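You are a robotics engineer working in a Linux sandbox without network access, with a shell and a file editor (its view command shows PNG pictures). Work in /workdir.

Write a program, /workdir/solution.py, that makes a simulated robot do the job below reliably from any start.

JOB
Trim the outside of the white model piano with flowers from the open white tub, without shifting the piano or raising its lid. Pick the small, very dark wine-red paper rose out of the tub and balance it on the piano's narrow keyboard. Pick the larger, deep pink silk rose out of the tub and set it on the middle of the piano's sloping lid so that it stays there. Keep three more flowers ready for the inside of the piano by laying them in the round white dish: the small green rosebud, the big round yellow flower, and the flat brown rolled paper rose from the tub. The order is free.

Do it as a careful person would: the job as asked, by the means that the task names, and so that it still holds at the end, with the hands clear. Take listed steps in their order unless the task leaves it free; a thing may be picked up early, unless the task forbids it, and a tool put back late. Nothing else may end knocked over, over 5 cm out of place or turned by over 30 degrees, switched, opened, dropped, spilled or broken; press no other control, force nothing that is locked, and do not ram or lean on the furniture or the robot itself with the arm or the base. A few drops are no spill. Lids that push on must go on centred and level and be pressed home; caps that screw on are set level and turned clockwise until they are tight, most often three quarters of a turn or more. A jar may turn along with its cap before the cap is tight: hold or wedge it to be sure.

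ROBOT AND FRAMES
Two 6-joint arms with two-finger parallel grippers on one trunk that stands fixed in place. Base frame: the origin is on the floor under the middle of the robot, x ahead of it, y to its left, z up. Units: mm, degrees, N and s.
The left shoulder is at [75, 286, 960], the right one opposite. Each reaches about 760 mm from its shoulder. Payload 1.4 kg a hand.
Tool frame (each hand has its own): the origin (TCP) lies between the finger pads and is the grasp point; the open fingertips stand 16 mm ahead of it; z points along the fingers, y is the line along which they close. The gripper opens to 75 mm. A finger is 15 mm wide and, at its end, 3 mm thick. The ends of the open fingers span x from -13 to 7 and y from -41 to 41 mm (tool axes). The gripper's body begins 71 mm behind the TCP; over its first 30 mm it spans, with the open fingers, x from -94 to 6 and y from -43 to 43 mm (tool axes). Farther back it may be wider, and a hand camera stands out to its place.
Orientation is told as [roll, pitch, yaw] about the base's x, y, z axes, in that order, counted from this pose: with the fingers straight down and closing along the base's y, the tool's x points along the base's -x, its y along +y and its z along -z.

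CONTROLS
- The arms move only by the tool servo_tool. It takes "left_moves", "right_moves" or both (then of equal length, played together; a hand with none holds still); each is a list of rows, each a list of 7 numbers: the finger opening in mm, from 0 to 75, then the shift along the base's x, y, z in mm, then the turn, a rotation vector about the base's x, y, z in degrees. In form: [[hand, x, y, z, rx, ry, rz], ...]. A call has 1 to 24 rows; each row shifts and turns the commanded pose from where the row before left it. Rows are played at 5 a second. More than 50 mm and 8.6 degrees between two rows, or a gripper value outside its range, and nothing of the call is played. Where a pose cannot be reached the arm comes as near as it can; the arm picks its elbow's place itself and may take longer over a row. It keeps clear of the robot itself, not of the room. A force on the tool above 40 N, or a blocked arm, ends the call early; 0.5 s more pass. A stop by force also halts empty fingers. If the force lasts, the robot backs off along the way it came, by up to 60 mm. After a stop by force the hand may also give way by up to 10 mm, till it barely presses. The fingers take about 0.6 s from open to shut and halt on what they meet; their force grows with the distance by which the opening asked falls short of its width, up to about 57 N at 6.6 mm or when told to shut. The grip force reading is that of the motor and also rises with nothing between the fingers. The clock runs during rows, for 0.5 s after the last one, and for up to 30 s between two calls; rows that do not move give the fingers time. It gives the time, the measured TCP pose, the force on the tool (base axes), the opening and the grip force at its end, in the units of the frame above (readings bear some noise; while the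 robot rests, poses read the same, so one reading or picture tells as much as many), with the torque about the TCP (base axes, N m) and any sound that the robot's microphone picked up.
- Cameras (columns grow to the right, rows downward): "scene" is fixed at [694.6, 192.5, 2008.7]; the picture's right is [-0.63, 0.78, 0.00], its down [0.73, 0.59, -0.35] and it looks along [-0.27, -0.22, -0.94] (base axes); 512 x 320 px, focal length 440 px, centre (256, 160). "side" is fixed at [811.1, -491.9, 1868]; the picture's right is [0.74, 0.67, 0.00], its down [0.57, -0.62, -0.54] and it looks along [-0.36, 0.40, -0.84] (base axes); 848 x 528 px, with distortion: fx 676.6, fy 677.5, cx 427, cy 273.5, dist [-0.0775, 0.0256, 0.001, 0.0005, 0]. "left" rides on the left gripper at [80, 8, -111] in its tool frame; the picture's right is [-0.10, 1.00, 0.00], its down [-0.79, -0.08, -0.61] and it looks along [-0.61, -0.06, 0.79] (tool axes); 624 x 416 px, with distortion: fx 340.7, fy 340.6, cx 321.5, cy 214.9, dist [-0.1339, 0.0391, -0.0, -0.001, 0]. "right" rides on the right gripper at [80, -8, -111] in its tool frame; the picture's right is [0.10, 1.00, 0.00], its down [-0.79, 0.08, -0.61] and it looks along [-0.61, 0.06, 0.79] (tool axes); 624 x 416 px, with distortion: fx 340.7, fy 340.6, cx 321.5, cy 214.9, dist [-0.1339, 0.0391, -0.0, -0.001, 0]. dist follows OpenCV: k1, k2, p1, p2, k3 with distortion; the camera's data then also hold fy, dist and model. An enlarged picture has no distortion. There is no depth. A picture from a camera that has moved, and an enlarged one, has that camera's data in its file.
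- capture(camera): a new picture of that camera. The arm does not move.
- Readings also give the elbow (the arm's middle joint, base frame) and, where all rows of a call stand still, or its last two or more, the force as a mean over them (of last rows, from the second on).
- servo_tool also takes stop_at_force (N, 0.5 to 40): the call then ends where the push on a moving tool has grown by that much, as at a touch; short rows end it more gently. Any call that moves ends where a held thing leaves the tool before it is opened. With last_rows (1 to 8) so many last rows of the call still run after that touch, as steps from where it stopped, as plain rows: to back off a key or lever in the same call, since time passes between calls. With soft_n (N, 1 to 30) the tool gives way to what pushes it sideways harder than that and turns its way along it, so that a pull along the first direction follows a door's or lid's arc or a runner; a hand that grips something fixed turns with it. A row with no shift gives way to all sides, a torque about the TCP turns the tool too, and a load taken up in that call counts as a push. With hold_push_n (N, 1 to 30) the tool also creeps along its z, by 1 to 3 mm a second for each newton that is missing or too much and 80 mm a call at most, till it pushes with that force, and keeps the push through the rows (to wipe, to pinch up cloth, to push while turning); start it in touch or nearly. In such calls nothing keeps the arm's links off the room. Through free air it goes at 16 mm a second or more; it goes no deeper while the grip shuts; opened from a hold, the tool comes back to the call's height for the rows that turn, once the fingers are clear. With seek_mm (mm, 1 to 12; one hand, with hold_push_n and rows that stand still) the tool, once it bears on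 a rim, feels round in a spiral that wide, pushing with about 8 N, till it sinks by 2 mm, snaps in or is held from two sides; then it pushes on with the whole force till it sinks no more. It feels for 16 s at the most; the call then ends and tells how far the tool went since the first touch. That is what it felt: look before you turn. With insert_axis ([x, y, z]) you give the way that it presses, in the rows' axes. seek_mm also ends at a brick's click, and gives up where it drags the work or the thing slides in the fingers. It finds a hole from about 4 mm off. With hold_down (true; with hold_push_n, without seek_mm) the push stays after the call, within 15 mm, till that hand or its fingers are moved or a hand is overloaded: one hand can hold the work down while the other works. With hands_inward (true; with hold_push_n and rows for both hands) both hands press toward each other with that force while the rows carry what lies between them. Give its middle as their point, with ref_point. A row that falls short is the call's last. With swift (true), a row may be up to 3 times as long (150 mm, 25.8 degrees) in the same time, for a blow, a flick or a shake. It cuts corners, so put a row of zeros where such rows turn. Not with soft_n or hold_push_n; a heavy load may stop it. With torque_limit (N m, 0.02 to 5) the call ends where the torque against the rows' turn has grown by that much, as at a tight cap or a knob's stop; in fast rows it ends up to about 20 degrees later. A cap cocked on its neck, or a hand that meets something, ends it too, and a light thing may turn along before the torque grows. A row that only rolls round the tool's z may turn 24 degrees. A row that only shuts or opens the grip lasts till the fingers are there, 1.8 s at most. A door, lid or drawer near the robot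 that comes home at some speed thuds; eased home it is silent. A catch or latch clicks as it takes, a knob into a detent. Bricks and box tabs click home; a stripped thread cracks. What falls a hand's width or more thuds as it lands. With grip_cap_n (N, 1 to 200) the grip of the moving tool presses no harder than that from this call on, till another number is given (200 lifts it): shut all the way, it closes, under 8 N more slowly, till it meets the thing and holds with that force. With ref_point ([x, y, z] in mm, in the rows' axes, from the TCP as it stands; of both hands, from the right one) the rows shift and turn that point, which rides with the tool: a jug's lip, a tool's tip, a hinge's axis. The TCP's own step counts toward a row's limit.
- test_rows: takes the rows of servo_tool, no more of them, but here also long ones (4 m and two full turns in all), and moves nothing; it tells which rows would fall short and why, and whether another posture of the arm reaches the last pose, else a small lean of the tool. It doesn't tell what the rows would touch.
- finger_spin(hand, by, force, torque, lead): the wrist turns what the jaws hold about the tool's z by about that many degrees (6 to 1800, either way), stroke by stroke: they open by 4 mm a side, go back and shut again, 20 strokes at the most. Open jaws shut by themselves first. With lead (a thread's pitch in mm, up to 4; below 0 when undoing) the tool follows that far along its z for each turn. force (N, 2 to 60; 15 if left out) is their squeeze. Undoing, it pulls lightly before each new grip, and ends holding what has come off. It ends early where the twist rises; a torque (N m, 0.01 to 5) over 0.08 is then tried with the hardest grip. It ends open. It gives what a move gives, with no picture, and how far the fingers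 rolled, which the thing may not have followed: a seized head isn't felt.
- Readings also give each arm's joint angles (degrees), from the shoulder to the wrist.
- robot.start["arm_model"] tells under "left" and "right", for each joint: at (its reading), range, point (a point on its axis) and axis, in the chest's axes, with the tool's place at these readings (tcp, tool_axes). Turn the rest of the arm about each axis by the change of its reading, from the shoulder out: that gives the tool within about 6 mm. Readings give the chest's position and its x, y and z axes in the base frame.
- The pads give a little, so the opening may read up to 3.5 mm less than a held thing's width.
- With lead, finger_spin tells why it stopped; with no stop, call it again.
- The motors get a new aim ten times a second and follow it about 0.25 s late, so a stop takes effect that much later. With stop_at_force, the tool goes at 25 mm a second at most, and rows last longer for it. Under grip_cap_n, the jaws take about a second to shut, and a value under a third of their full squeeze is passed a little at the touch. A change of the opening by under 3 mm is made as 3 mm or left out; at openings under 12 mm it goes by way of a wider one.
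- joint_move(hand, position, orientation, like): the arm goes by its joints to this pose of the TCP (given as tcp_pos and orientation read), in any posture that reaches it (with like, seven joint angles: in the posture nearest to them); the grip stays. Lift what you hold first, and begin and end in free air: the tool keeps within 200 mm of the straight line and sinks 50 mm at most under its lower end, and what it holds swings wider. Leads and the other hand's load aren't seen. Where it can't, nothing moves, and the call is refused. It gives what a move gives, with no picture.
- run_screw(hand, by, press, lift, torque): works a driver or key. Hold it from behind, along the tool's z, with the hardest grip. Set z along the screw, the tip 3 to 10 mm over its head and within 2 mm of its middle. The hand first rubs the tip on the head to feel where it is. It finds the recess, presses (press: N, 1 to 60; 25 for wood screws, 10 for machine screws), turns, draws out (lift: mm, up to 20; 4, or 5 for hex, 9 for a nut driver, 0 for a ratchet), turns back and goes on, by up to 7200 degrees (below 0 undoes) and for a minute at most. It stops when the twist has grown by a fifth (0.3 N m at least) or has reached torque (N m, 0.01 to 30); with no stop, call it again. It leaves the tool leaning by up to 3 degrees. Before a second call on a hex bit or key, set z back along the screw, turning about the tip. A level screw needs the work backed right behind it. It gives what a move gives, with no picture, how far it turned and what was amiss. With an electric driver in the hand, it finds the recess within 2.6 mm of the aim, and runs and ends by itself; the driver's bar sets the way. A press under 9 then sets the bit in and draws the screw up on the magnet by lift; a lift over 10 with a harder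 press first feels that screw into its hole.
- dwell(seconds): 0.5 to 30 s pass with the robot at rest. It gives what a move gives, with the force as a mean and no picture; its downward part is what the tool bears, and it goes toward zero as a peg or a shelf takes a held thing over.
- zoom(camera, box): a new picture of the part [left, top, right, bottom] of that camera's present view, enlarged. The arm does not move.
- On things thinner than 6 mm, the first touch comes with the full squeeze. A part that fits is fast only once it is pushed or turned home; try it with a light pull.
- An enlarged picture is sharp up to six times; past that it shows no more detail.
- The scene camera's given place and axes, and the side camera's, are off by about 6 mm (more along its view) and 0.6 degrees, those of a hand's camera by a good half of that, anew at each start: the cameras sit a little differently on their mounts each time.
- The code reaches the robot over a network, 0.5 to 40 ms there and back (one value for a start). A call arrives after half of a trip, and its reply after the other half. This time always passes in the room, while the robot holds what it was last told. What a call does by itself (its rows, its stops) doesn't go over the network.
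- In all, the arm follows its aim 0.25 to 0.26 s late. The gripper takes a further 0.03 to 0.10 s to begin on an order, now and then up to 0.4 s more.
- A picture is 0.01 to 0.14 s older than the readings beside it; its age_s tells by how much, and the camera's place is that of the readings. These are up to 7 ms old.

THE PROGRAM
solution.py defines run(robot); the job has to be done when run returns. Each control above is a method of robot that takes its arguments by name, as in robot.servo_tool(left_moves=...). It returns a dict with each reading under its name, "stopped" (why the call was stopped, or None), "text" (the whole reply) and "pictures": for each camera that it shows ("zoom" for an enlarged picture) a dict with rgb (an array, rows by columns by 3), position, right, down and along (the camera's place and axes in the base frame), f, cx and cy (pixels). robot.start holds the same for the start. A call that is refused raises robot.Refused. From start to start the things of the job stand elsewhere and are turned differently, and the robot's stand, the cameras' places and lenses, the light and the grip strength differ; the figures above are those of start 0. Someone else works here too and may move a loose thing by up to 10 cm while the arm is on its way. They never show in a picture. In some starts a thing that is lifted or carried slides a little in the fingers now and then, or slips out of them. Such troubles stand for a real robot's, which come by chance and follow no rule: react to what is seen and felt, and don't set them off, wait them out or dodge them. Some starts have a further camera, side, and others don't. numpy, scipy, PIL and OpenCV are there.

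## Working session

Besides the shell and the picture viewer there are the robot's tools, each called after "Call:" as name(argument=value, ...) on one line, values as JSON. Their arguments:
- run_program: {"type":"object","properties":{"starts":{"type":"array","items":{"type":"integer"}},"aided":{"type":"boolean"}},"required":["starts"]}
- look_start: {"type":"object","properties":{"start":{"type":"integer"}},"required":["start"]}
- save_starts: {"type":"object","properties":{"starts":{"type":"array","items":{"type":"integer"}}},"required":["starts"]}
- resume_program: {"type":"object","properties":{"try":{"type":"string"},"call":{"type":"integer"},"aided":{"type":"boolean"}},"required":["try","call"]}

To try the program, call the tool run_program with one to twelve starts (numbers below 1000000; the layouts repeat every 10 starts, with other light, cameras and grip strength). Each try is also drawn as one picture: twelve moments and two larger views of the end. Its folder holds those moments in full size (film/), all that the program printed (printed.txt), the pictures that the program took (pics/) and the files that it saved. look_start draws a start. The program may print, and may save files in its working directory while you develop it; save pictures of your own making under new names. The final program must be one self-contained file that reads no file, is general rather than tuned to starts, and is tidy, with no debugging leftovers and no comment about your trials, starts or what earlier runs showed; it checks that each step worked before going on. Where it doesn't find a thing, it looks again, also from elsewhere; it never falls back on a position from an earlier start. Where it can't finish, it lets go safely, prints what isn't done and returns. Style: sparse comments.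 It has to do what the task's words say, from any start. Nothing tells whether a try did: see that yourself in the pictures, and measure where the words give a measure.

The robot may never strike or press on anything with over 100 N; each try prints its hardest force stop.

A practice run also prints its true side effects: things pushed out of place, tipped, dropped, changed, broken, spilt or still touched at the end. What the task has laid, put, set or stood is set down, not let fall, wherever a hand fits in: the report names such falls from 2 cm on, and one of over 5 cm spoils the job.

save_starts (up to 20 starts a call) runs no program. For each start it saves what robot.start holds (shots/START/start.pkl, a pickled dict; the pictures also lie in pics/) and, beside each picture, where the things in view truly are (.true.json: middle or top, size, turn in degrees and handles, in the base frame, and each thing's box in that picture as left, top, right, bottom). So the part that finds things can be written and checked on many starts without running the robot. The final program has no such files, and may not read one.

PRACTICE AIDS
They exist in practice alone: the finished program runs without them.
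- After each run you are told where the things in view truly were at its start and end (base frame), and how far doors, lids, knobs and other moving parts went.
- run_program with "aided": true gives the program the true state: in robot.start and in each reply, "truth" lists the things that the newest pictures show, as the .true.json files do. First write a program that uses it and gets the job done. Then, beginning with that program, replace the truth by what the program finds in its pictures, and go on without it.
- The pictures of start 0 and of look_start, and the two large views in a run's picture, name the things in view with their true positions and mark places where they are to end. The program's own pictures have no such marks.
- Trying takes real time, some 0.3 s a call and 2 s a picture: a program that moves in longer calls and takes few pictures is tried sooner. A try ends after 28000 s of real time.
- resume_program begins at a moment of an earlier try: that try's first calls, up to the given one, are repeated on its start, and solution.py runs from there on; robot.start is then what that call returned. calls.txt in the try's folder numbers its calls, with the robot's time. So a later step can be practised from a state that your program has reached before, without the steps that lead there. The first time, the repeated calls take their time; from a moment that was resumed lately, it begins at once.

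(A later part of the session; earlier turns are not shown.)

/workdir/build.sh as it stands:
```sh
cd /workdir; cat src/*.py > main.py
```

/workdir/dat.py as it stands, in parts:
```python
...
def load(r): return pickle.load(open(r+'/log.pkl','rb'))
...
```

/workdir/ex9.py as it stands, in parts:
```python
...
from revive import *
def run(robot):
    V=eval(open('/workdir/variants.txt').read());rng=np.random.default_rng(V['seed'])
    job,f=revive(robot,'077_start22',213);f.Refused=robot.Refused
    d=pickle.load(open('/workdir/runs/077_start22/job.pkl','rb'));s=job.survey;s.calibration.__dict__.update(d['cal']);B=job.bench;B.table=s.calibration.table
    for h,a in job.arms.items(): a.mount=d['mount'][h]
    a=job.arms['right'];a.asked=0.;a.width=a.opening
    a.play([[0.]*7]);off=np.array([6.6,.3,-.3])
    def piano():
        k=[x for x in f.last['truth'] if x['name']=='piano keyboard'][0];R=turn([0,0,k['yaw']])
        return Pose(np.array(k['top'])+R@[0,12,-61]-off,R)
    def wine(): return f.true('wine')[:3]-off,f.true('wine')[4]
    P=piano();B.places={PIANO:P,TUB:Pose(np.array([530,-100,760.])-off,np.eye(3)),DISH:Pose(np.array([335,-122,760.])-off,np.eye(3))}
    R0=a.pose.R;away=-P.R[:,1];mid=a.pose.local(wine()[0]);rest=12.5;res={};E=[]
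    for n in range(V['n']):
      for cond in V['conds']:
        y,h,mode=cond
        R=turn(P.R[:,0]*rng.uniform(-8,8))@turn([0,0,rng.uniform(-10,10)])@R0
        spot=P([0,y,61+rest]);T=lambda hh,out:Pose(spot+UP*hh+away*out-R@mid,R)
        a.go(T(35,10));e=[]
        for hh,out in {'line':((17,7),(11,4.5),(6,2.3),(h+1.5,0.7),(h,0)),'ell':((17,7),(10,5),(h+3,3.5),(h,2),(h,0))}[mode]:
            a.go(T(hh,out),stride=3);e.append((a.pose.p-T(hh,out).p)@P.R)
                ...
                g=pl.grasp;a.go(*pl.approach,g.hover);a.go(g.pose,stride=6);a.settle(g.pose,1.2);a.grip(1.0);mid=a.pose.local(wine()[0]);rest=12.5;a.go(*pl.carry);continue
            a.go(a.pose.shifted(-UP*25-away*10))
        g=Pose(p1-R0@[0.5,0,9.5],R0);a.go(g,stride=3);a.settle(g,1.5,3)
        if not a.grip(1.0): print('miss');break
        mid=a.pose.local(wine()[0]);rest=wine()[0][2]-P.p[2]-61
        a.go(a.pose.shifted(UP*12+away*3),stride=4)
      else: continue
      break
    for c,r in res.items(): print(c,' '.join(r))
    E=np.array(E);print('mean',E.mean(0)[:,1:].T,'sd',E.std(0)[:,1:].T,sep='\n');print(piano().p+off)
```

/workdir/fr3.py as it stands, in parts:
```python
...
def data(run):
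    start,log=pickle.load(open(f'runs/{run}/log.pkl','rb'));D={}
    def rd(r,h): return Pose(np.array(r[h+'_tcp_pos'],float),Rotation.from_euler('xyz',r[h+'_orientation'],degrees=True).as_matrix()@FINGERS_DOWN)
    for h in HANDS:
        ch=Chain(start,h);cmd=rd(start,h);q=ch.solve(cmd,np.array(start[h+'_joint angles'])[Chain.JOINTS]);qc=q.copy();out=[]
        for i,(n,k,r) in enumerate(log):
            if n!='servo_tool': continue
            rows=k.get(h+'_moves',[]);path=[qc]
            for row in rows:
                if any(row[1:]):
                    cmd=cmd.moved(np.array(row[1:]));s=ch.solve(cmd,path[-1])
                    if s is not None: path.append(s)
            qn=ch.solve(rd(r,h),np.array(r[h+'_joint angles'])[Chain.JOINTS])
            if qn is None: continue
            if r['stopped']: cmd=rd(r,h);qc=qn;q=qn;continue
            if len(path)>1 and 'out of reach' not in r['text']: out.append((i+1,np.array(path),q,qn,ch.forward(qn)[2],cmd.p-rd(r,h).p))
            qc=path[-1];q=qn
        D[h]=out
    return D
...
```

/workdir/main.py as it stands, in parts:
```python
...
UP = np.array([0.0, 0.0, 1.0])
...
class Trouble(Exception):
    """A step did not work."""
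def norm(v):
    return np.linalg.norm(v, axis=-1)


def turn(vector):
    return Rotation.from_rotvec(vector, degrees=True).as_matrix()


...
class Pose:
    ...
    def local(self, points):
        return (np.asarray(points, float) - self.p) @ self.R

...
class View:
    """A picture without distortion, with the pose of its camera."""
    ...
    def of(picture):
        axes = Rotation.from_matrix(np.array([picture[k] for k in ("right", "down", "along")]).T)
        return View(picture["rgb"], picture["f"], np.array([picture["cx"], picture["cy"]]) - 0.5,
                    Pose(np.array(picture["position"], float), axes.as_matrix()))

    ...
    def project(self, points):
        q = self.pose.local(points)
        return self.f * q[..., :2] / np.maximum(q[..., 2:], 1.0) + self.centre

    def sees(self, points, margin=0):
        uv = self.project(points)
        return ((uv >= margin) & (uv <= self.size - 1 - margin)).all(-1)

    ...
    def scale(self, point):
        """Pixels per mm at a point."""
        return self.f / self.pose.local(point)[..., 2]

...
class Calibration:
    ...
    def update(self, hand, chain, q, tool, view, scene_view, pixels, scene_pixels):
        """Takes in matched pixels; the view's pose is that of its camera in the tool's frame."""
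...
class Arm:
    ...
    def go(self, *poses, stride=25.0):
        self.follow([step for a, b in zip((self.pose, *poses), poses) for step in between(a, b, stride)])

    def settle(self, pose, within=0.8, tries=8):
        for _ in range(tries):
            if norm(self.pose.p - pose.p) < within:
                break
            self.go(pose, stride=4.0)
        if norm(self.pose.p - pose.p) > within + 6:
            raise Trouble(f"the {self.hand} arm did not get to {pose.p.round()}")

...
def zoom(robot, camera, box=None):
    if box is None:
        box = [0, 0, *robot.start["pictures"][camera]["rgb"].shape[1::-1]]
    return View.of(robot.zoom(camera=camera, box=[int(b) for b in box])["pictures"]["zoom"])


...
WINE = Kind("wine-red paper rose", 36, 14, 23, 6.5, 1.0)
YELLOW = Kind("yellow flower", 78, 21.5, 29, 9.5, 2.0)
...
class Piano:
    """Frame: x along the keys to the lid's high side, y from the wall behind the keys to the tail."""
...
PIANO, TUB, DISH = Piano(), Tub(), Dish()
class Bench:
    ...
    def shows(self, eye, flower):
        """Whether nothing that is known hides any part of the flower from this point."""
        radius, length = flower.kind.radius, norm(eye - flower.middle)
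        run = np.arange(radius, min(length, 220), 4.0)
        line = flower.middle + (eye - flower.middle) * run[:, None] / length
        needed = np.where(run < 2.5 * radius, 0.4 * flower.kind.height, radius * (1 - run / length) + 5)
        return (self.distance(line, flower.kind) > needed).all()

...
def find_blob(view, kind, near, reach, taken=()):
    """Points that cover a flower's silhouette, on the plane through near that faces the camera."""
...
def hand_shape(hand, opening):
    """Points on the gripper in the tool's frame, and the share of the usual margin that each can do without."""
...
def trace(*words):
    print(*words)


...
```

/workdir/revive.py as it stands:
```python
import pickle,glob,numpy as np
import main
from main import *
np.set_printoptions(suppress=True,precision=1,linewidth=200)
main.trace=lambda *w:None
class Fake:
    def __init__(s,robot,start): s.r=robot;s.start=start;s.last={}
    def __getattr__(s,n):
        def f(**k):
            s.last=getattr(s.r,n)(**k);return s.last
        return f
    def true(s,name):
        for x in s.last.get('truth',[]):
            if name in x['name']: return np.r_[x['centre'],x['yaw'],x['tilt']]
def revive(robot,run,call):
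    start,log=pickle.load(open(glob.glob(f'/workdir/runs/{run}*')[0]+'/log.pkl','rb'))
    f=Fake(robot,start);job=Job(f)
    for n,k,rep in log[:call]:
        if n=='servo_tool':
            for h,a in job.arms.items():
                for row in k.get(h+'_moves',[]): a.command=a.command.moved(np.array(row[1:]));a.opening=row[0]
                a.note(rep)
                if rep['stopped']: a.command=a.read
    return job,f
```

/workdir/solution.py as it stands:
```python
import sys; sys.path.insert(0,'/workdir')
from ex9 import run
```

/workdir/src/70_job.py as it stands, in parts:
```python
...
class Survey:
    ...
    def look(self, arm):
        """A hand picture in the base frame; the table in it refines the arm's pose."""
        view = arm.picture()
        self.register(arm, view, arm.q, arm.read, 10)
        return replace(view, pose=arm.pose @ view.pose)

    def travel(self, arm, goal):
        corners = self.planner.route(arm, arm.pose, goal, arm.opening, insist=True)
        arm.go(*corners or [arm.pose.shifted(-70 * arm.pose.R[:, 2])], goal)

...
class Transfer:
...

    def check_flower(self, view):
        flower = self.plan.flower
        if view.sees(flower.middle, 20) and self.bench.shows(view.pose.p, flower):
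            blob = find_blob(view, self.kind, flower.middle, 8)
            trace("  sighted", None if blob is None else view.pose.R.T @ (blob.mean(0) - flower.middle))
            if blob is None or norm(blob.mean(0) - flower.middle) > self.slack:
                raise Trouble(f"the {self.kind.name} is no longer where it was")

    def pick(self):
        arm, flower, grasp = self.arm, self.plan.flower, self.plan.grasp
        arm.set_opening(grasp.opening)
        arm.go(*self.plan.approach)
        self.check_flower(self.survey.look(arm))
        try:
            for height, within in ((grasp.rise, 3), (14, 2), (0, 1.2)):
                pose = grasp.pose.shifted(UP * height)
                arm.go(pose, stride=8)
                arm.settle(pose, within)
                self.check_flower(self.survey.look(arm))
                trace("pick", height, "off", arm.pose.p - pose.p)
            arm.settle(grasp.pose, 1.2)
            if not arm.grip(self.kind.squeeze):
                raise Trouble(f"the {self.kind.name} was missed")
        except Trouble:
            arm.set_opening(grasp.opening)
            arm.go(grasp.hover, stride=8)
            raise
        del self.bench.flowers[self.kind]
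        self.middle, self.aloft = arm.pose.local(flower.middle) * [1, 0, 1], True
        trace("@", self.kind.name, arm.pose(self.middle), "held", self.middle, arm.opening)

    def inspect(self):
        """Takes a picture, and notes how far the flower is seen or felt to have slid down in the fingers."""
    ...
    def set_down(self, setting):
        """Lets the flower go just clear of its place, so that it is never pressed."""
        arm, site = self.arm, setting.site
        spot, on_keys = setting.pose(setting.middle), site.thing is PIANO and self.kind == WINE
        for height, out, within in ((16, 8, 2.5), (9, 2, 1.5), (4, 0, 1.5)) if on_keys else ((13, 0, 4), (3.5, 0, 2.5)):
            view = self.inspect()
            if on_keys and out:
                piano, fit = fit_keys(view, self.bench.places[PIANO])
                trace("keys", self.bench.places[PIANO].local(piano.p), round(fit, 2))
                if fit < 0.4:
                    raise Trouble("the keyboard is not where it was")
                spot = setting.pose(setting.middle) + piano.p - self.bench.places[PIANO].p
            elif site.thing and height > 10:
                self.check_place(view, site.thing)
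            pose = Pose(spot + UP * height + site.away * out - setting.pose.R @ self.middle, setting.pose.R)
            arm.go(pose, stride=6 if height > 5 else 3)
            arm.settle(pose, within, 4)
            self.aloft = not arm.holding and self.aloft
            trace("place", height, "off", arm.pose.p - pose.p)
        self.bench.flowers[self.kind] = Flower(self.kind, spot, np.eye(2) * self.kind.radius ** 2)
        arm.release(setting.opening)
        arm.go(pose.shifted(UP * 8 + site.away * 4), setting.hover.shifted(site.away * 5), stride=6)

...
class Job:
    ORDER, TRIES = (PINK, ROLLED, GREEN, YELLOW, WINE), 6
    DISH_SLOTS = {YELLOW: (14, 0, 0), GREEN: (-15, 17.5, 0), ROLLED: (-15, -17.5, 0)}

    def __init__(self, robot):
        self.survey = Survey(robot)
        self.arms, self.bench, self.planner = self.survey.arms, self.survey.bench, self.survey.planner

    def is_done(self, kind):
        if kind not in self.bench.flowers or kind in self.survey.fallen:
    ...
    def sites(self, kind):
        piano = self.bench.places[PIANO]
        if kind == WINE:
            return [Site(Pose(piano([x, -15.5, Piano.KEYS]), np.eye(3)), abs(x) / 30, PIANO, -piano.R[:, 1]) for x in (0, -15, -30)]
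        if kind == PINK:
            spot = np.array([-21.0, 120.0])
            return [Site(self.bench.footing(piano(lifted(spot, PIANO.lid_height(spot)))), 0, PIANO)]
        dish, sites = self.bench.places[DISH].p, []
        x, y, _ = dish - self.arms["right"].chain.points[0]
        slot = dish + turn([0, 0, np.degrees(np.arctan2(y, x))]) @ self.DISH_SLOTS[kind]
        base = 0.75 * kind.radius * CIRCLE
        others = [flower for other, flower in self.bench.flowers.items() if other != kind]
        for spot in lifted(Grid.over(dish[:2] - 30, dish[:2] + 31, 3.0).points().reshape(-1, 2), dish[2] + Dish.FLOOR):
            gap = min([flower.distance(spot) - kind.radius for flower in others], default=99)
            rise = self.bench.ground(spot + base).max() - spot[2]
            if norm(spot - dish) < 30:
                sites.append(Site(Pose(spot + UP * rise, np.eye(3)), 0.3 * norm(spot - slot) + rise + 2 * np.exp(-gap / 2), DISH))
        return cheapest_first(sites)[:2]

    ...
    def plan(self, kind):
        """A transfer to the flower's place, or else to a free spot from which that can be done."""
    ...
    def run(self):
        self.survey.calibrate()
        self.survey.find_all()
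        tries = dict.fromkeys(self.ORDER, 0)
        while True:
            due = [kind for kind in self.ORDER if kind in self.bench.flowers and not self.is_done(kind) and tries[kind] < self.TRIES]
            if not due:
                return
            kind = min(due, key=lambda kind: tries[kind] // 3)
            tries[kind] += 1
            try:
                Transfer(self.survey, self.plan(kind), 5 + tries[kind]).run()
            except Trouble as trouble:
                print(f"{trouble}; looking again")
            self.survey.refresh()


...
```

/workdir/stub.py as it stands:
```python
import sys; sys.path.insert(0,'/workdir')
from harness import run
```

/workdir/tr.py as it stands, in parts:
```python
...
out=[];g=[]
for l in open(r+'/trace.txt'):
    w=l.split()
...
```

Call:
resume_program(try="077_start22", call=213, aided=true)

```text
start 22: the program ran to its end; ended at 376 s after 54 calls; force stops 0; side effects: spare flower broken; spare flower is still touched; picture: runs/078_start22/film.png
truly, at the start (base frame, mm): wine-red paper rose middle [584.0, -74.0, 775.0], turned -90.0 degrees; piano keyboard top [483.0, 47.0, 821.0], turned -60.0 degrees; pink silk rose middle [510.0, -100.0, 778.0], turned -90.0 degrees; piano lid top top [592.0, 135.0, 873.0], turned -60.0 degrees; green rosebud middle [385.0, -13.0, 773.0], turned 98.0 degrees; trinket dish middle [334.0, -121.0, 772.0], turned -123.0 degrees; yellow ranunculus middle [355.0, 51.0, 775.0], turned 101.0 degrees; rolled paper rose middle [584.0, -127.0, 771.0], turned -90.0 degrees; tall support block middle [520.0, 68.0, 853.0], turned -60.0 degrees; piano lid middle [564.0, 113.0, 873.0], turned to 11.9 degrees (shut 12.0, open 96.0); black tub lid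 middle [380.0, 260.0, 762.0], turned -90.0 degrees; model piano middle [570.0, 100.0, 808.0], turned -60.0 degrees; flower tub middle [530.0, -100.0, 789.0], turned -90.0 degrees; tall support block middle [625.0, 129.0, 853.0], turned -60.0 degrees; glass mixing mat middle [613.0, 318.0, 762.0], turned -90.0 degrees
truly, at the end (base frame, mm): wine-red paper rose middle [483.0, 44.0, 835.0], turned -116.0 degrees; piano keyboard top [485.0, 45.0, 821.0], turned -59.0 degrees; pink silk rose middle [584.0, 130.0, 888.0], turned -65.0 degrees; piano lid top top [593.0, 135.0, 872.0], turned -59.0 degrees; green rosebud middle [314.0, -115.0, 781.0], turned 32.0 degrees; trinket dish middle [335.0, -122.0, 772.0], turned -123.0 degrees; yellow ranunculus middle [348.0, -114.0, 783.0], turned 45.0 degrees; rolled paper rose middle [330.0, -144.0, 776.0], turned -19.0 degrees; tall support block middle [523.0, 67.0, 853.0], turned -59.0 degrees; model piano middle [572.0, 100.0, 808.0], turned -59.0 degrees; piano lid middle [565.0, 112.0, 872.0], turned to 11.9 degrees (shut 12.0, open 96.0); flower tub middle [530.0, -100.0, 789.0], turned -90.0 degrees; tall support block middle [627.0, 129.0, 853.0], turned -59.0 degrees; black tub lid middle [380.0, 260.0, 762.0], turned -90.0 degrees; wooden plaque middle [350.0, 600.0, 766.0], turned -90.0 degrees; large wooden heart middle [759.0, 90.0, 761.0], turned -85.0 degrees
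truly, parts that move: piano lid turns from 12 (shut) to 96 (open) degrees: 11.9 at the start, 11.9 to 11.9 on the way, 11.9 at the end
miss
(-15.5, 0, 'line') -16,13,11>-16,9
(-15.5, 1.5, 'line') -16,16,19>-16,18
(-13.5, 1, 'ell') -15,15,30>-14,33
(-17.5, 1, 'line') -17,15,41>-14,44
mean
[[-0.3  0.8  0.1  0.5 -0.2]
 [-0.6  0.8 -0.2  0.5 -0.1]]
sd
[[0.7 1.3 1.2 0.7 0.5]
 [1.4 1.1 1.  0.5 0.5]]
[495.3  51.2 760. ]
```

```bash
cd /workdir && ls runs/078_start22 runs/078_start22/film && python - <<'E'
from PIL import Image
im=Image.open('runs/078_start22/film.png');print(im.size)
E
```

```text
runs/078_start22:
calls.txt
film
film.png
pics
printed.txt
solution.py

runs/078_start22/film:
00_0s.png
01_22s.png
02_47s.png
03_80s.png
04_98s.png
05_122s.png
06_143s.png
07_177s.png
08_212s.png
09_274s.png
10_326s.png
11_376s.png
(1280, 1000)
```

View /workdir/runs/078_start22/film.png

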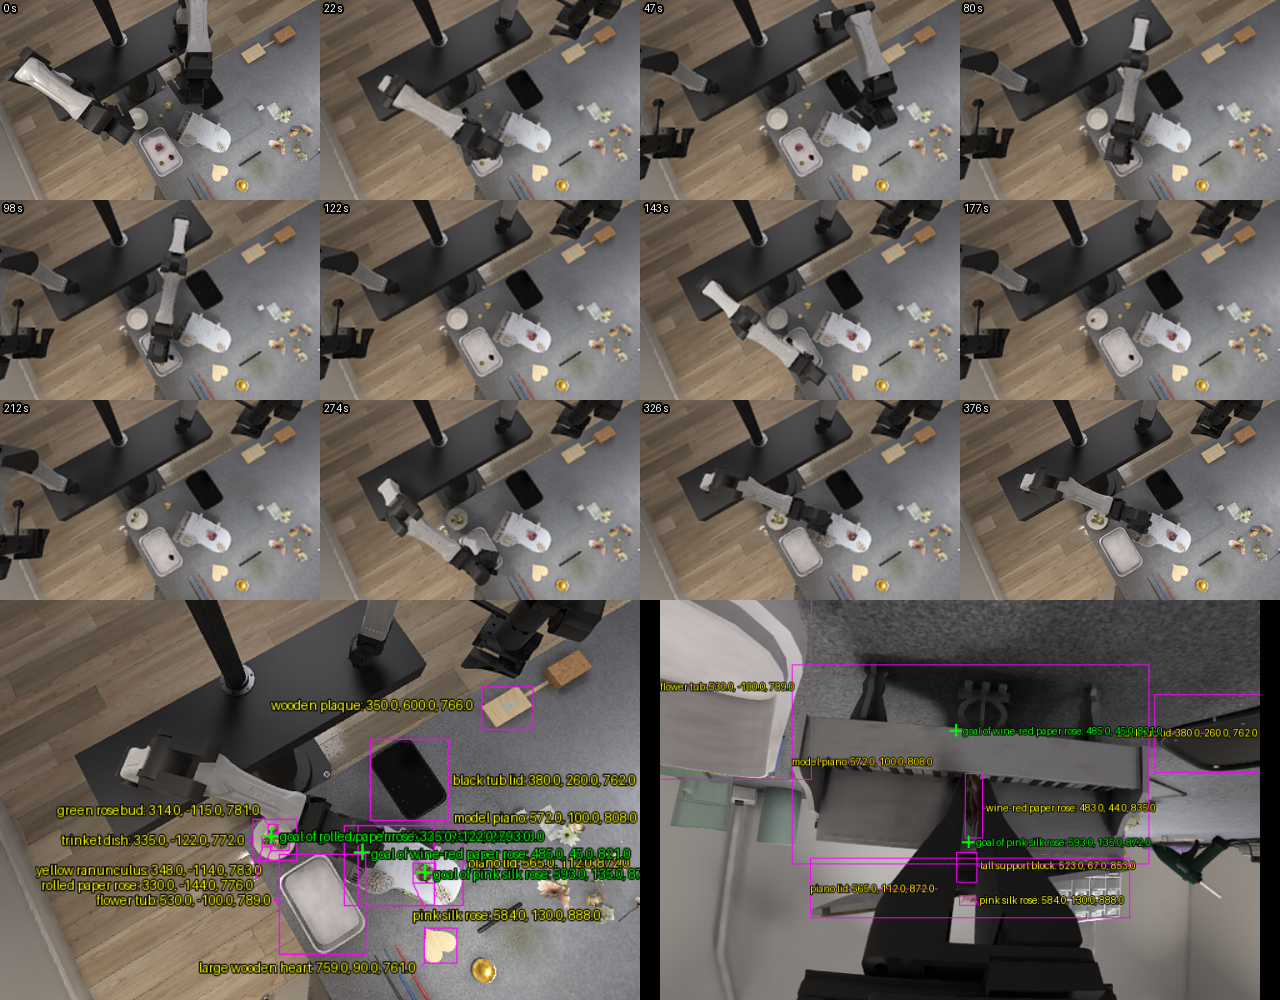

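```bash
cd /workdir && python - <<'E'
s=open('revive.py').read()
s=s.replace("s.last=getattr(s.r,n)(**k);return s.last","s.last=getattr(s.r,n)(**k);s.log.append((n,k,s.last));return s.last").replace("s.last={}","s.last={};s.log=[]")
open('revive.py','w').write(s)
s=open('ex9.py').read()
s=s.replace("    for c,r in res.items(): print","    pickle.dump(f.log,open('/workdir/ex9.pkl','wb'))\n    for c,r in res.items(): print")
open('ex9.py','w').write(s)
E
cat > ex9s.py <<'E'
import pickle,sys,numpy as np
from main import *
np.set_printoptions(suppress=True,precision=1,linewidth=200)
L=pickle.load(open('ex9.pkl','rb'))
for i,(n,k,r) in enumerate(L):
    if n!='servo_tool' or not int(sys.argv[1])<=i<=int(sys.argv[2]): continue
    t={x['name']:x for x in r['truth']};w=t['wine-red paper rose'];kb=t['piano keyboard'];R=turn([0,0,kb['yaw']]);P=Pose(np.array(kb['top'])+R@[0,12,0],R)
    print(i,int(k['right_moves'][-1][0]),P.local(w['centre']).round().astype(int),w['tilt'],int(w['yaw']),[int(x) for x in w['size']],[int(x) for x in kb['top'][:2]],r['right_opening'],r['right_gripper_force'],r.get('heard') or '',r['stopped'] or '')
E
```

```text
(no output)
```

Call:
resume_program(try="077_start22", call=213, aided=true)

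```text
start 22: the program crashed; ended at 574 s after 175 calls; force stops 0; side effects: spare flower broken; spare flower does not stay where it was left; picture: runs/079_start22/film.png
truly, at the start (base frame, mm): wine-red paper rose middle [584.0, -74.0, 775.0], turned -90.0 degrees; piano keyboard top [483.0, 47.0, 821.0], turned -60.0 degrees; pink silk rose middle [510.0, -100.0, 778.0], turned -90.0 degrees; piano lid top top [592.0, 135.0, 873.0], turned -60.0 degrees; green rosebud middle [385.0, -13.0, 773.0], turned 98.0 degrees; trinket dish middle [334.0, -121.0, 772.0], turned -123.0 degrees; yellow ranunculus middle [355.0, 51.0, 775.0], turned 101.0 degrees; rolled paper rose middle [584.0, -127.0, 771.0], turned -90.0 degrees; tall support block middle [520.0, 68.0, 853.0], turned -60.0 degrees; piano lid middle [564.0, 113.0, 873.0], turned to 11.9 degrees (shut 12.0, open 96.0); black tub lid middle [380.0, 260.0, 762.0], turned -90.0 degrees; model piano middle [570.0, 100.0, 808.0], turned -60.0 degrees; flower tub middle [530.0, -100.0, 789.0], turned -90.0 degrees; tall support block middle [625.0, 129.0, 853.0], turned -60.0 degrees; glass mixing mat middle [613.0, 318.0, 762.0], turned -90.0 degrees
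truly, at the end (base frame, mm): wine-red paper rose middle [491.0, 53.0, 828.0], turned -161.0 degrees; piano keyboard top [494.0, 52.0, 821.0], turned -59.0 degrees; pink silk rose middle [592.0, 137.0, 887.0], turned -66.0 degrees; piano lid top top [601.0, 141.0, 872.0], turned -59.0 degrees; green rosebud middle [314.0, -115.0, 781.0], turned 32.0 degrees; trinket dish middle [335.0, -122.0, 772.0], turned -123.0 degrees; yellow ranunculus middle [348.0, -114.0, 783.0], turned 45.0 degrees; rolled paper rose middle [330.0, -144.0, 776.0], turned -19.0 degrees; tall support block middle [532.0, 73.0, 853.0], turned -59.0 degrees; model piano middle [580.0, 106.0, 808.0], turned -59.0 degrees; piano lid middle [574.0, 119.0, 872.0], turned to 11.7 degrees (shut 12.0, open 96.0); flower tub middle [530.0, -100.0, 789.0], turned -90.0 degrees; tall support block middle [636.0, 135.0, 853.0], turned -59.0 degrees; black tub lid middle [380.0, 260.0, 762.0], turned -90.0 degrees; wooden plaque middle [350.0, 600.0, 766.0], turned -90.0 degrees; large wooden heart middle [759.0, 90.0, 761.0], turned -85.0 degrees
truly, parts that move: piano lid turns from 12 (shut) to 96 (open) degrees: 11.9 at the start, 11.7 to 11.9 on the way, 11.7 at the end
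Traceback (most recent call last):
  File "/workdir/ex9.py", line 37, in run
    a.go(a.pose.shifted(UP*12+away*3),stride=4)
    ~~~~^^^^^^^^^^^^^^^^^^^^^^^^^^^^^^^^^^^^^^^
  File "/workdir/main.py", line 498, in go
    self.follow([step for a, b in zip((self.pose, *poses), poses) for step in between(a, b, stride)])
    ~~~~~~~~~~~^^^^^^^^^^^^^^^^^^^^^^^^^^^^^^^^^^^^^^^^^^^^^^^^^^^^^^^^^^^^^^^^^^^^^^^^^^^^^^^^^^^^^^
  File "/workdir/main.py", line 491, in follow
    raise Trouble(f"the {self.hand} arm was {stopped}")
main.Trouble: the right arm was stopped in row 6 (right hand): the held thing left the tool; the commanded pose is now the measured one
```

```bash
cd /workdir && python ex9s.py 0 60
```

```text
Traceback (most recent call last):
  File "/workdir/ex9s.py", line 4, in <module>
    L=pickle.load(open('ex9.pkl','rb'))
                  ~~~~^^^^^^^^^^^^^^^^
FileNotFoundError: [Errno 2] No such file or directory: 'ex9.pkl'
```

```bash
cd /workdir && python - <<'E'
s=open('ex9.py').read()
s=s.replace("def run(robot):\n","G={}\ndef run(robot):\n    try: go(robot)\n    except Trouble as t: print(t)\n    finally:\n        pickle.dump(G['f'].log,open('/workdir/ex9.pkl','wb'))\n        for c,r in G['res'].items(): print(c,' '.join(r))\ndef go(robot):\n")
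s=s.replace("res={};E=[]","res={};E=[];G.update(f=f,res=res)")
s=s.replace("    pickle.dump(f.log,open('/workdir/ex9.pkl','wb'))\n    for c,r in res.items(): print(c,' '.join(r))\n","")
open('ex9.py','w').write(s)
E
echo "dict(seed=1,n=2,conds=[(-15.5,0,'line'),(-15.5,1.5,'line'),(-17.5,1,'line'),(-15.5,4,'line')])" > variants.txt
```

```text
(no output)
```

Call:
resume_program(try="077_start22", call=213, aided=true)

```text
start 22: the program ran to its end; ended at 396 s after 63 calls; force stops 0; side effects: spare flower broken; spare flower is still touched; picture: runs/080_start22/film.png
truly, at the start (base frame, mm): wine-red paper rose middle [584.0, -74.0, 775.0], turned -90.0 degrees; piano keyboard top [483.0, 47.0, 821.0], turned -60.0 degrees; pink silk rose middle [510.0, -100.0, 778.0], turned -90.0 degrees; piano lid top top [592.0, 135.0, 873.0], turned -60.0 degrees; green rosebud middle [385.0, -13.0, 773.0], turned 98.0 degrees; trinket dish middle [334.0, -121.0, 772.0], turned -123.0 degrees; yellow ranunculus middle [355.0, 51.0, 775.0], turned 101.0 degrees; rolled paper rose middle [584.0, -127.0, 771.0], turned -90.0 degrees; tall support block middle [520.0, 68.0, 853.0], turned -60.0 degrees; piano lid middle [564.0, 113.0, 873.0], turned to 11.9 degrees (shut 12.0, open 96.0); black tub lid middle [380.0, 260.0, 762.0], turned -90.0 degrees; model piano middle [570.0, 100.0, 808.0], turned -60.0 degrees; flower tub middle [530.0, -100.0, 789.0], turned -90.0 degrees; tall support block middle [625.0, 129.0, 853.0], turned -60.0 degrees; glass mixing mat middle [613.0, 318.0, 762.0], turned -90.0 degrees
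truly, at the end (base frame, mm): wine-red paper rose middle [485.0, 48.0, 836.0], turned 147.0 degrees; piano keyboard top [488.0, 47.0, 821.0], turned -59.0 degrees; pink silk rose middle [586.0, 133.0, 888.0], turned -65.0 degrees; piano lid top top [595.0, 137.0, 872.0], turned -59.0 degrees; green rosebud middle [314.0, -115.0, 781.0], turned 32.0 degrees; trinket dish middle [335.0, -122.0, 772.0], turned -123.0 degrees; yellow ranunculus middle [348.0, -114.0, 783.0], turned 45.0 degrees; rolled paper rose middle [330.0, -144.0, 776.0], turned -19.0 degrees; tall support block middle [525.0, 69.0, 853.0], turned -59.0 degrees; model piano middle [574.0, 102.0, 808.0], turned -59.0 degrees; piano lid middle [568.0, 115.0, 872.0], turned to 11.8 degrees (shut 12.0, open 96.0); flower tub middle [530.0, -100.0, 789.0], turned -90.0 degrees; tall support block middle [629.0, 132.0, 853.0], turned -59.0 degrees; black tub lid middle [380.0, 260.0, 762.0], turned -90.0 degrees; wooden plaque middle [350.0, 600.0, 766.0], turned -90.0 degrees; large wooden heart middle [759.0, 90.0, 761.0], turned -85.0 degrees
truly, parts that move: piano lid turns from 12 (shut) to 96 (open) degrees: 11.9 at the start, 11.8 to 11.9 on the way, 11.8 at the end
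the right arm was stopped in row 5 (right hand): the held thing left the tool; the commanded pose is now the measured one
(-15.5, 0, 'line') -15,14,10>-15,3
(-15.5, 1.5, 'line') -16,14,18>-15,35
(-17.5, 1, 'line') -20,15,42>-16,52
(-15.5, 4, 'line') -14,14,66>-14,50
```

```bash
cd /workdir && python ex9s.py 0 62
```

```text
0 0 [  0 -26  47] 9 -116 [27, 33, 23] [483, 47] 22.4 2.2  
1 0 [ -2 -27  43] 8 -107 [27, 33, 23] [483, 47] 22.4 2.0  
2 0 [ -3 -24  28] 9 -106 [27, 33, 23] [483, 47] 22.4 2.0  
3 0 [ -1 -22  21] 9 -106 [27, 33, 23] [483, 47] 22.4 1.8  
4 0 [ -2 -17  19] 8 -106 [27, 33, 23] [483, 47] 22.4 1.3  
5 0 [ -2 -15  16] 11 -106 [27, 33, 23] [483, 47] 22.4 1.9  
6 0 [ -2 -15  14] 10 -105 [27, 33, 23] [483, 47] 22.4 1.7  
7 43 [ -2 -15  13] 3 -107 [27, 33, 23] [483, 47] 43.3 0.1  
8 43 [ -2 -15  13] 3 -107 [27, 33, 23] [483, 47] 43.3 0.1  
9 43 [ -2 -15  13] 3 -107 [27, 33, 23] [483, 47] 43.3 0.0  
10 43 [ -2 -15  13] 3 -107 [27, 33, 23] [483, 47] 43.3 0.1  
11 0 [ -1 -15  13] 13 -111 [27, 33, 23] [483, 46] 20.8 2.7  
12 0 [ -1 -15  13] 13 -111 [27, 33, 23] [483, 46] 20.8 3.2  
13 0 [  0 -18  22] 13 -111 [27, 33, 23] [483, 46] 20.8 2.8  
14 0 [ -3 -24  49] 18 -102 [27, 33, 23] [483, 46] 20.8 2.9  
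15 0 [ -4 -23  30] 18 -102 [27, 33, 23] [483, 46] 20.8 3.0  
16 0 [ -3 -19  25] 18 -102 [27, 33, 23] [483, 46] 20.8 3.1  
17 0 [ -3 -16  22] 17 -102 [27, 33, 23] [483, 46] 20.8 3.2  
18 0 [ -3 -16  20] 17 -102 [27, 33, 23] [483, 46] 20.8 3.0  
19 0 [ -3 -16  14] 18 -102 [27, 33, 23] [483, 46] 20.8 2.4  
20 42 [ -3 -15  13] 35 -99 [27, 33, 23] [483, 46] 42.2 0.0  
21 42 [ -3 -15  13] 35 -99 [27, 33, 23] [484, 46] 42.2 0.0  
22 42 [ -3 -15  13] 35 -99 [27, 33, 23] [484, 46] 42.2 0.1  
23 0 [  0 -16  13] 36 -102 [27, 33, 23] [484, 46] 19.4 12.7  
24 0 [  1 -15  13] 38 -104 [27, 33, 23] [484, 46] 12.1 14.9  
25 0 [  1 -15  13] 39 -104 [27, 33, 23] [484, 46] 13.0 4.4  
26 0 [  1 -15  13] 39 -104 [27, 33, 23] [484, 46] 13.0 3.9  
27 0 [  2 -19  24] 40 -104 [27, 33, 23] [484, 46] 13.0 3.9  
28 0 [  1 -29  50] 42 -105 [27, 33, 23] [484, 46] 13.0 3.3  
29 0 [  0 -27  28] 43 -105 [27, 33, 23] [484, 46] 13.0 4.1  
30 0 [  0 -25  25] 43 -105 [27, 33, 23] [484, 46] 13.0 3.8  
31 0 [ -2 -21  20] 43 -105 [27, 33, 23] [484, 46] 13.0 4.3  
32 0 [ -1 -18  17] 42 -105 [27, 33, 23] [484, 46] 13.0 3.9  
33 0 [ -1 -20  15] 42 -105 [27, 33, 23] [484, 46] 13.0 4.6  
34 43 [ -6 -16  12] 52 -105 [27, 33, 23] [484, 46] 43.0 0.1  
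35 43 [ -6 -16  12] 52 -105 [27, 33, 23] [484, 46] 43.0 0.0  
36 43 [ -6 -16  12] 52 -105 [27, 33, 23] [484, 46] 43.0 0.0  
37 43 [ -6 -16  12] 52 -105 [27, 33, 23] [484, 46] 43.0 0.1  
38 43 [ -6 -16  12] 52 -105 [27, 33, 23] [484, 46] 43.0 0.1  
39 0 [ -3 -16  13] 54 -101 [27, 33, 23] [484, 46] 18.1 0.4  
40 0 [ -3 -16  13] 54 -101 [27, 33, 23] [484, 46] 18.1 0.0  
41 0 [ -2 -20  16] 62 -106 [27, 33, 23] [484, 46] 7.0 19.5  
42 0 [  1 -25  40] 58 -107 [27, 33, 23] [484, 46] 7.4 6.3  
43 0 [ -1 -23  20] 59 -107 [27, 33, 23] [484, 46] 7.7 5.6  
44 0 [ -1 -20  16] 59 -106 [27, 33, 23] [484, 46] 7.7 5.5  
45 0 [ -3 -16  14] 65 -103 [27, 33, 23] [484, 46] 7.7 5.8  
46 0 [ -2 -14  14] 66 -103 [27, 33, 23] [484, 46] 7.7 5.3  
47 0 [ -2 -14  14] 66 -103 [27, 33, 23] [484, 46] 7.7 6.0  
48 41 [-10 -14  11] 50 -124 [27, 33, 23] [484, 46] 41.2 0.0  
49 41 [-18 -13   7] 67 179 [27, 33, 23] [484, 46] 41.2 0.0  
50 41 [-18 -13   7] 67 179 [27, 33, 23] [484, 46] 41.2 0.0  
51 41 [-14 -14   7] 67 173 [27, 33, 23] [486, 47] 41.2 0.0  
52 41 [-14 -14   7] 67 173 [27, 33, 23] [486, 47] 41.2 0.0  
53 41 [-14 -14   7] 67 173 [27, 33, 23] [486, 47] 41.2 0.0  
54 0 [-10 -14   7] 71 163 [27, 33, 23] [486, 47] 25.6 1.5  
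55 0 [-10 -14   7] 71 163 [27, 33, 23] [486, 47] 25.4 0.6  
56 0 [-10 -17  16] 74 159 [27, 33, 23] [486, 47] 25.4 1.1  
57 0 [  2 -28  40] 73 150 [27, 33, 23] [486, 47] 25.4 0.6  
58 0 [  2 -27  20] 74 150 [27, 33, 23] [486, 47] 25.4 0.9  
59 0 [  1 -23  16] 73 150 [27, 33, 23] [486, 47] 25.4 0.2  
60 0 [  0 -20  13] 73 151 [27, 33, 23] [486, 47] 25.4 1.0  
61 0 [ -1 -14  10] 82 145 [27, 33, 23] [486, 47] 21.5 0.6  
62 0 [ -2 -14  15] 103 147 [27, 33, 23] [488, 47] 10.6 1.7  stopped in row 5 (right hand): the held thing left the tool; the commanded pose is now the measured one
```

```bash
cd /workdir && cat > rel.py <<'E'
import pickle,sys,glob,re,numpy as np
from main import *
np.set_printoptions(suppress=True,precision=1,linewidth=200)
N={'wine-red':'wine-red paper rose','pink':'pink silk rose','green':'green rosebud','yellow':'yellow ranunculus','rolled':'rolled paper rose'}
for pat in sys.argv[2:]:
  for r in sorted(glob.glob(f'runs/{pat}*')):
    s,log=pickle.load(open(r+'/log.pkl','rb'));kind=None;last=None;T=open(r+'/trace.txt').read().split('\n');out=[]
    for l in T:
        w=l.split()
        if len(w)>2 and w[1]=='PLAN': kind=w[2]
        if len(w)>2 and w[1]=='place' and float(w[2])<5 and kind[0] in sys.argv[1]:
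            n=int(w[0]);off=np.array(re.findall(r'-?\d+\.\d*',l.split('off')[1]),float)
            if log[n][0]!='servo_tool' or list(log[n][1].values())[0][-1][0]==0: continue
            t=[{x['name']:x for x in log[i][2]['truth']} for i in (n-1,n,n+1)]
            if any(N[kind] not in x for x in t): continue
            a,b,c=(x[N[kind]] for x in t);o=f"{kind[:4]} est {float(w[2])+off[2]:.1f} drop {a['centre'][2]-b['centre'][2]:.0f} tilt {a['tilt']}>{b['tilt']}>{c['tilt']} move {norm(np.subtract(c['centre'],a['centre'])[:2]):.0f}"
            if kind=='wine-red':
                kb=t[0]['piano keyboard'];R=turn([0,0,kb['yaw']]);P=Pose(np.array(kb['top'])+R@[0,12,0],R)
                o+=f" y {P.local(a['centre'])[1]:.1f} (off {off@R[:,1]:.1f}) > {P.local(c['centre'])[1]:.1f} z {P.local(a['centre'])[2]:.0f}"
            out.append(o)
    print(r[5:],' | '.join(out))
E
python rel.py w 074 076 077; python rel.py p 076 077; python rel.py rgy 077
```

```text
074_start16 wine est 4.4 drop 7 tilt 84>67>67 move 4 y -17.8 (off 0.1) > -14.9 z 20
074_start17 
074_start18 
076_start17 wine est 3.3 drop 3 tilt 155>160>160 move 1 y -16.3 (off 0.3) > -15.0 z 13
076_start18 wine est 3.5 drop 2 tilt 155>144>144 move 1 y -16.1 (off -0.4) > -14.7 z 12
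076_start19 
077_start20 wine est 4.2 drop 3 tilt 21>14>14 move 1 y -16.0 (off -0.5) > -14.6 z 17
077_start21 wine est 4.4 drop 4 tilt 12>25>25 move 4 y -16.8 (off 0.1) > -15.2 z 17
077_start22 wine est 3.7 drop 65 tilt 11>22>22 move 66 y -15.6 (off 0.8) > -76.3 z 16 | wine est 4.3 drop 5 tilt 25>24>24 move 1 y -14.7 (off 0.2) > -14.4 z 18
077_start23 wine est 3.5 drop 5 tilt 8>6>6 move 2 y -15.6 (off 0.5) > -13.4 z 17
077_start24 wine est 3.3 drop 3 tilt 10>20>20 move 2 y -17.3 (off -0.8) > -15.6 z 16
077_start25 wine est 4.2 drop 2 tilt 3>6>6 move 1 y -16.0 (off -0.4) > -15.5 z 15
077_start27 wine est 4.1 drop 5 tilt 4>10>10 move 2 y -18.2 (off -0.3) > -16.0 z 18
077_start29 wine est 3.3 drop 5 tilt 6>6>6 move 1 y -15.5 (off 0.0) > -14.2 z 17
076_start17 pink est 4.9 drop 6 tilt 17>0>0 move 4 | pink est 5.3 drop 4 tilt 12>12>12 move 0
076_start18 
076_start19 pink est 2.9 drop 5 tilt 34>34>34 move 1
077_start20 pink est 4.6 drop 5 tilt 11>12>12 move 1
077_start21 pink est 3.3 drop 3 tilt 12>12>12 move 0
077_start22 pink est 3.6 drop 3 tilt 12>12>12 move 1
077_start23 pink est 4.3 drop 6 tilt 11>12>12 move 1
077_start24 pink est 3.8 drop 3 tilt 12>12>12 move 0
077_start25 pink est 2.2 drop 2 tilt 12>12>12 move 0
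077_start27 pink est 3.6 drop 4 tilt 13>12>12 move 0
077_start29 pink est 5.7 drop 7 tilt 12>12>12 move 1
077_start20 roll est 3.7 drop 2 tilt 3>0>0 move 1 | gree est 3.2 drop 3 tilt 102>102>102 move 0 | yell est 1.9 drop 2 tilt 168>157>157 move 2
077_start21 roll est 3.6 drop 3 tilt 1>0>0 move 1 | gree est 3.7 drop 4 tilt 0>0>0 move 0 | yell est 3.7 drop 4 tilt 0>0>0 move 2
077_start22 roll est 4.0 drop 2 tilt 0>0>0 move 0 | gree est 3.1 drop 3 tilt 0>0>0 move 0 | yell est 4.7 drop 6 tilt 0>4>4 move 1
077_start23 roll est 3.4 drop 3 tilt 10>0>0 move 0 | gree est 1.7 drop 1 tilt 0>0>0 move 0 | yell est 3.2 drop 4 tilt 1>1>1 move 0
077_start24 roll est 3.5 drop 0 tilt 0>0>0 move 1 | gree est 2.5 drop 3 tilt 0>0>0 move 1 | yell est 4.0 drop 4 tilt 1>0>0 move 0
077_start25 roll est 1.9 drop 3 tilt 1>0>0 move 1 | gree est 3.0 drop 4 tilt 1>0>0 move 2 | yell est 4.6 drop 4 tilt 0>0>0 move 0
077_start27 roll est 1.8 drop 3 tilt 1>0>0 move 0 | gree est 2.4 drop 2 tilt 0>7>7 move 3 | yell est 3.7 drop 3 tilt 0>0>0 move 1
077_start29 roll est 3.8 drop 3 tilt 10>0>0 move 1 | gree est 3.7 drop 3 tilt 1>0>0 move 0 | yell est 3.8 drop 6 tilt 0>0>0 move 1
```

```bash
cd /workdir && cp stub.py solution.py && python - <<'E'
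def sub(f,a,b,n=1):
    s=open(f).read();assert s.count(a)>=1,(f,a);open(f,'w').write(s.replace(a,b) if n==0 else s.replace(a,b,n))
f='src/70_job.py'
sub(f,'''        flower = self.plan.flower
        if view.sees(flower.middle, 20) and self.bench.shows(view.pose.p, flower):
            blob = find_blob(view, self.kind, flower.middle, 8)
            trace("  sighted", None if blob is None else view.pose.R.T @ (blob.mean(0) - flower.middle))
            if blob is None or norm(blob.mean(0) - flower.middle) > self.slack:
                raise Trouble(f"the {self.kind.name} is no longer where it was")
''','''        """Makes sure that the flower has not been moved, by the hand's camera or else by the scene camera."""
        flower, arm, scene = self.plan.flower, self.arm, self.survey.scene
        view = self.survey.look(arm)
        if not (view.sees(flower.middle, 20) and self.bench.shows(view.pose.p, flower)):
            hand = scene.project(arm.pose(hand_shape(arm.hand, round(arm.opening))[0]))
            clear = norm(hand - scene.project(flower.middle)).min() / scene.scale(flower.middle)
            trace("  scene", round(clear / self.kind.radius, 2), self.bench.shows(scene.pose.p, flower))
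            if clear < 0.7 * self.kind.radius or not self.bench.shows(scene.pose.p, flower):
                self.survey.close_up(flower.middle)
                return
            view = self.survey.close_up(flower.middle)
        blob = find_blob(view, self.kind, flower.middle, 8)
        trace("  sighted", None if blob is None else view.pose.R.T @ (blob.mean(0) - flower.middle))
        if blob is None or norm(blob.mean(0) - flower.middle) > self.slack:
            raise Trouble(f"the {self.kind.name} is no longer where it was")
''')
sub(f,'def check_flower(self, view):','def check_flower(self):')
sub(f,'self.check_flower(self.survey.look(arm))','self.check_flower()',0)
sub(f,'''            for height, within in ((grasp.rise, 3), (14, 2), (0, 1.2)):
''','''            just_above = 16 - grasp.middle[2] + self.kind.height / 2 + 3
            for height, within in ((grasp.rise, 3), (just_above, 2.5), (8, 3), (0, 1.5)):
''')
sub(f,'''            arm.settle(grasp.pose, 1.2)
            if not''','''            arm.settle(grasp.pose, 1.5, 3)
            if not''')
sub(f,'arm.settle(pose, within)\n','arm.settle(pose, within, 5)\n')
sub(f,'''    def travel(self, arm, goal):''','''    def close_up(self, point):
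        whole = View.of(self.robot.start["pictures"]["scene"])
        middle, half = self.calibration.scene(whole).project(point), whole.size / 8
        corner = np.clip(middle - half, 0, whole.size - 2 * half)
        return self.calibration.scene(zoom(self.robot, "scene", [*corner, *(corner + 2 * half)]))

    def travel(self, arm, goal):''')
sub(f,'''        """Lets the flower go just clear of its place, so that it is never pressed."""
        arm, site = self.arm, setting.site
        spot, on_keys = setting.pose(setting.middle), site.thing is PIANO and self.kind == WINE
        for height, out, within in ((16, 8, 2.5), (9, 2, 1.5), (4, 0, 1.5)) if on_keys else ((13, 0, 4), (3.5, 0, 2.5)):
            view = self.inspect()
            if on_keys and out:
''','''        """Lowers the flower in ever shorter steps and lets go just clear of its place, so that it is never pressed."""
        arm, site = self.arm, setting.site
        spot, on_keys = setting.pose(setting.middle), site.thing is PIANO and self.kind == WINE
        heights = (17, 10.5, 6, 3.3, 1.5) if on_keys else (14, 7, 2.5)
        for height in heights:
            view = self.inspect()
            if on_keys and height > 10:
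''')
sub(f,'''            pose = Pose(spot + UP * height + site.away * out - setting.pose.R @ self.middle, setting.pose.R)
            arm.go(pose, stride=6 if height > 5 else 3)
            arm.settle(pose, within, 4)
            self.aloft = not arm.holding and self.aloft
            trace("place", height, "off", arm.pose.p - pose.p)
''','''            middle = spot + UP * height + site.away * 0.45 * (height - heights[-1])
            pose = Pose(middle - setting.pose.R @ self.middle, setting.pose.R)
            arm.go(pose, stride=4)
            arm.settle(pose, 0.3 * height + (1.6 if on_keys else 2.2), 3)
            self.aloft = not arm.holding and self.aloft
            trace("place", height, "off", arm.pose.p - pose.p)
''')
sub(f,'[x, -15.5, Piano.KEYS]','[x, -16, Piano.KEYS]')
sub(f,'GREEN, YELLOW, WINE), 6','GREEN, YELLOW, WINE), 9')
sub(f,'5 + tries[kind])','5 + min(tries[kind], 6))')
E
sh build.sh
```

```text
(no output)
```

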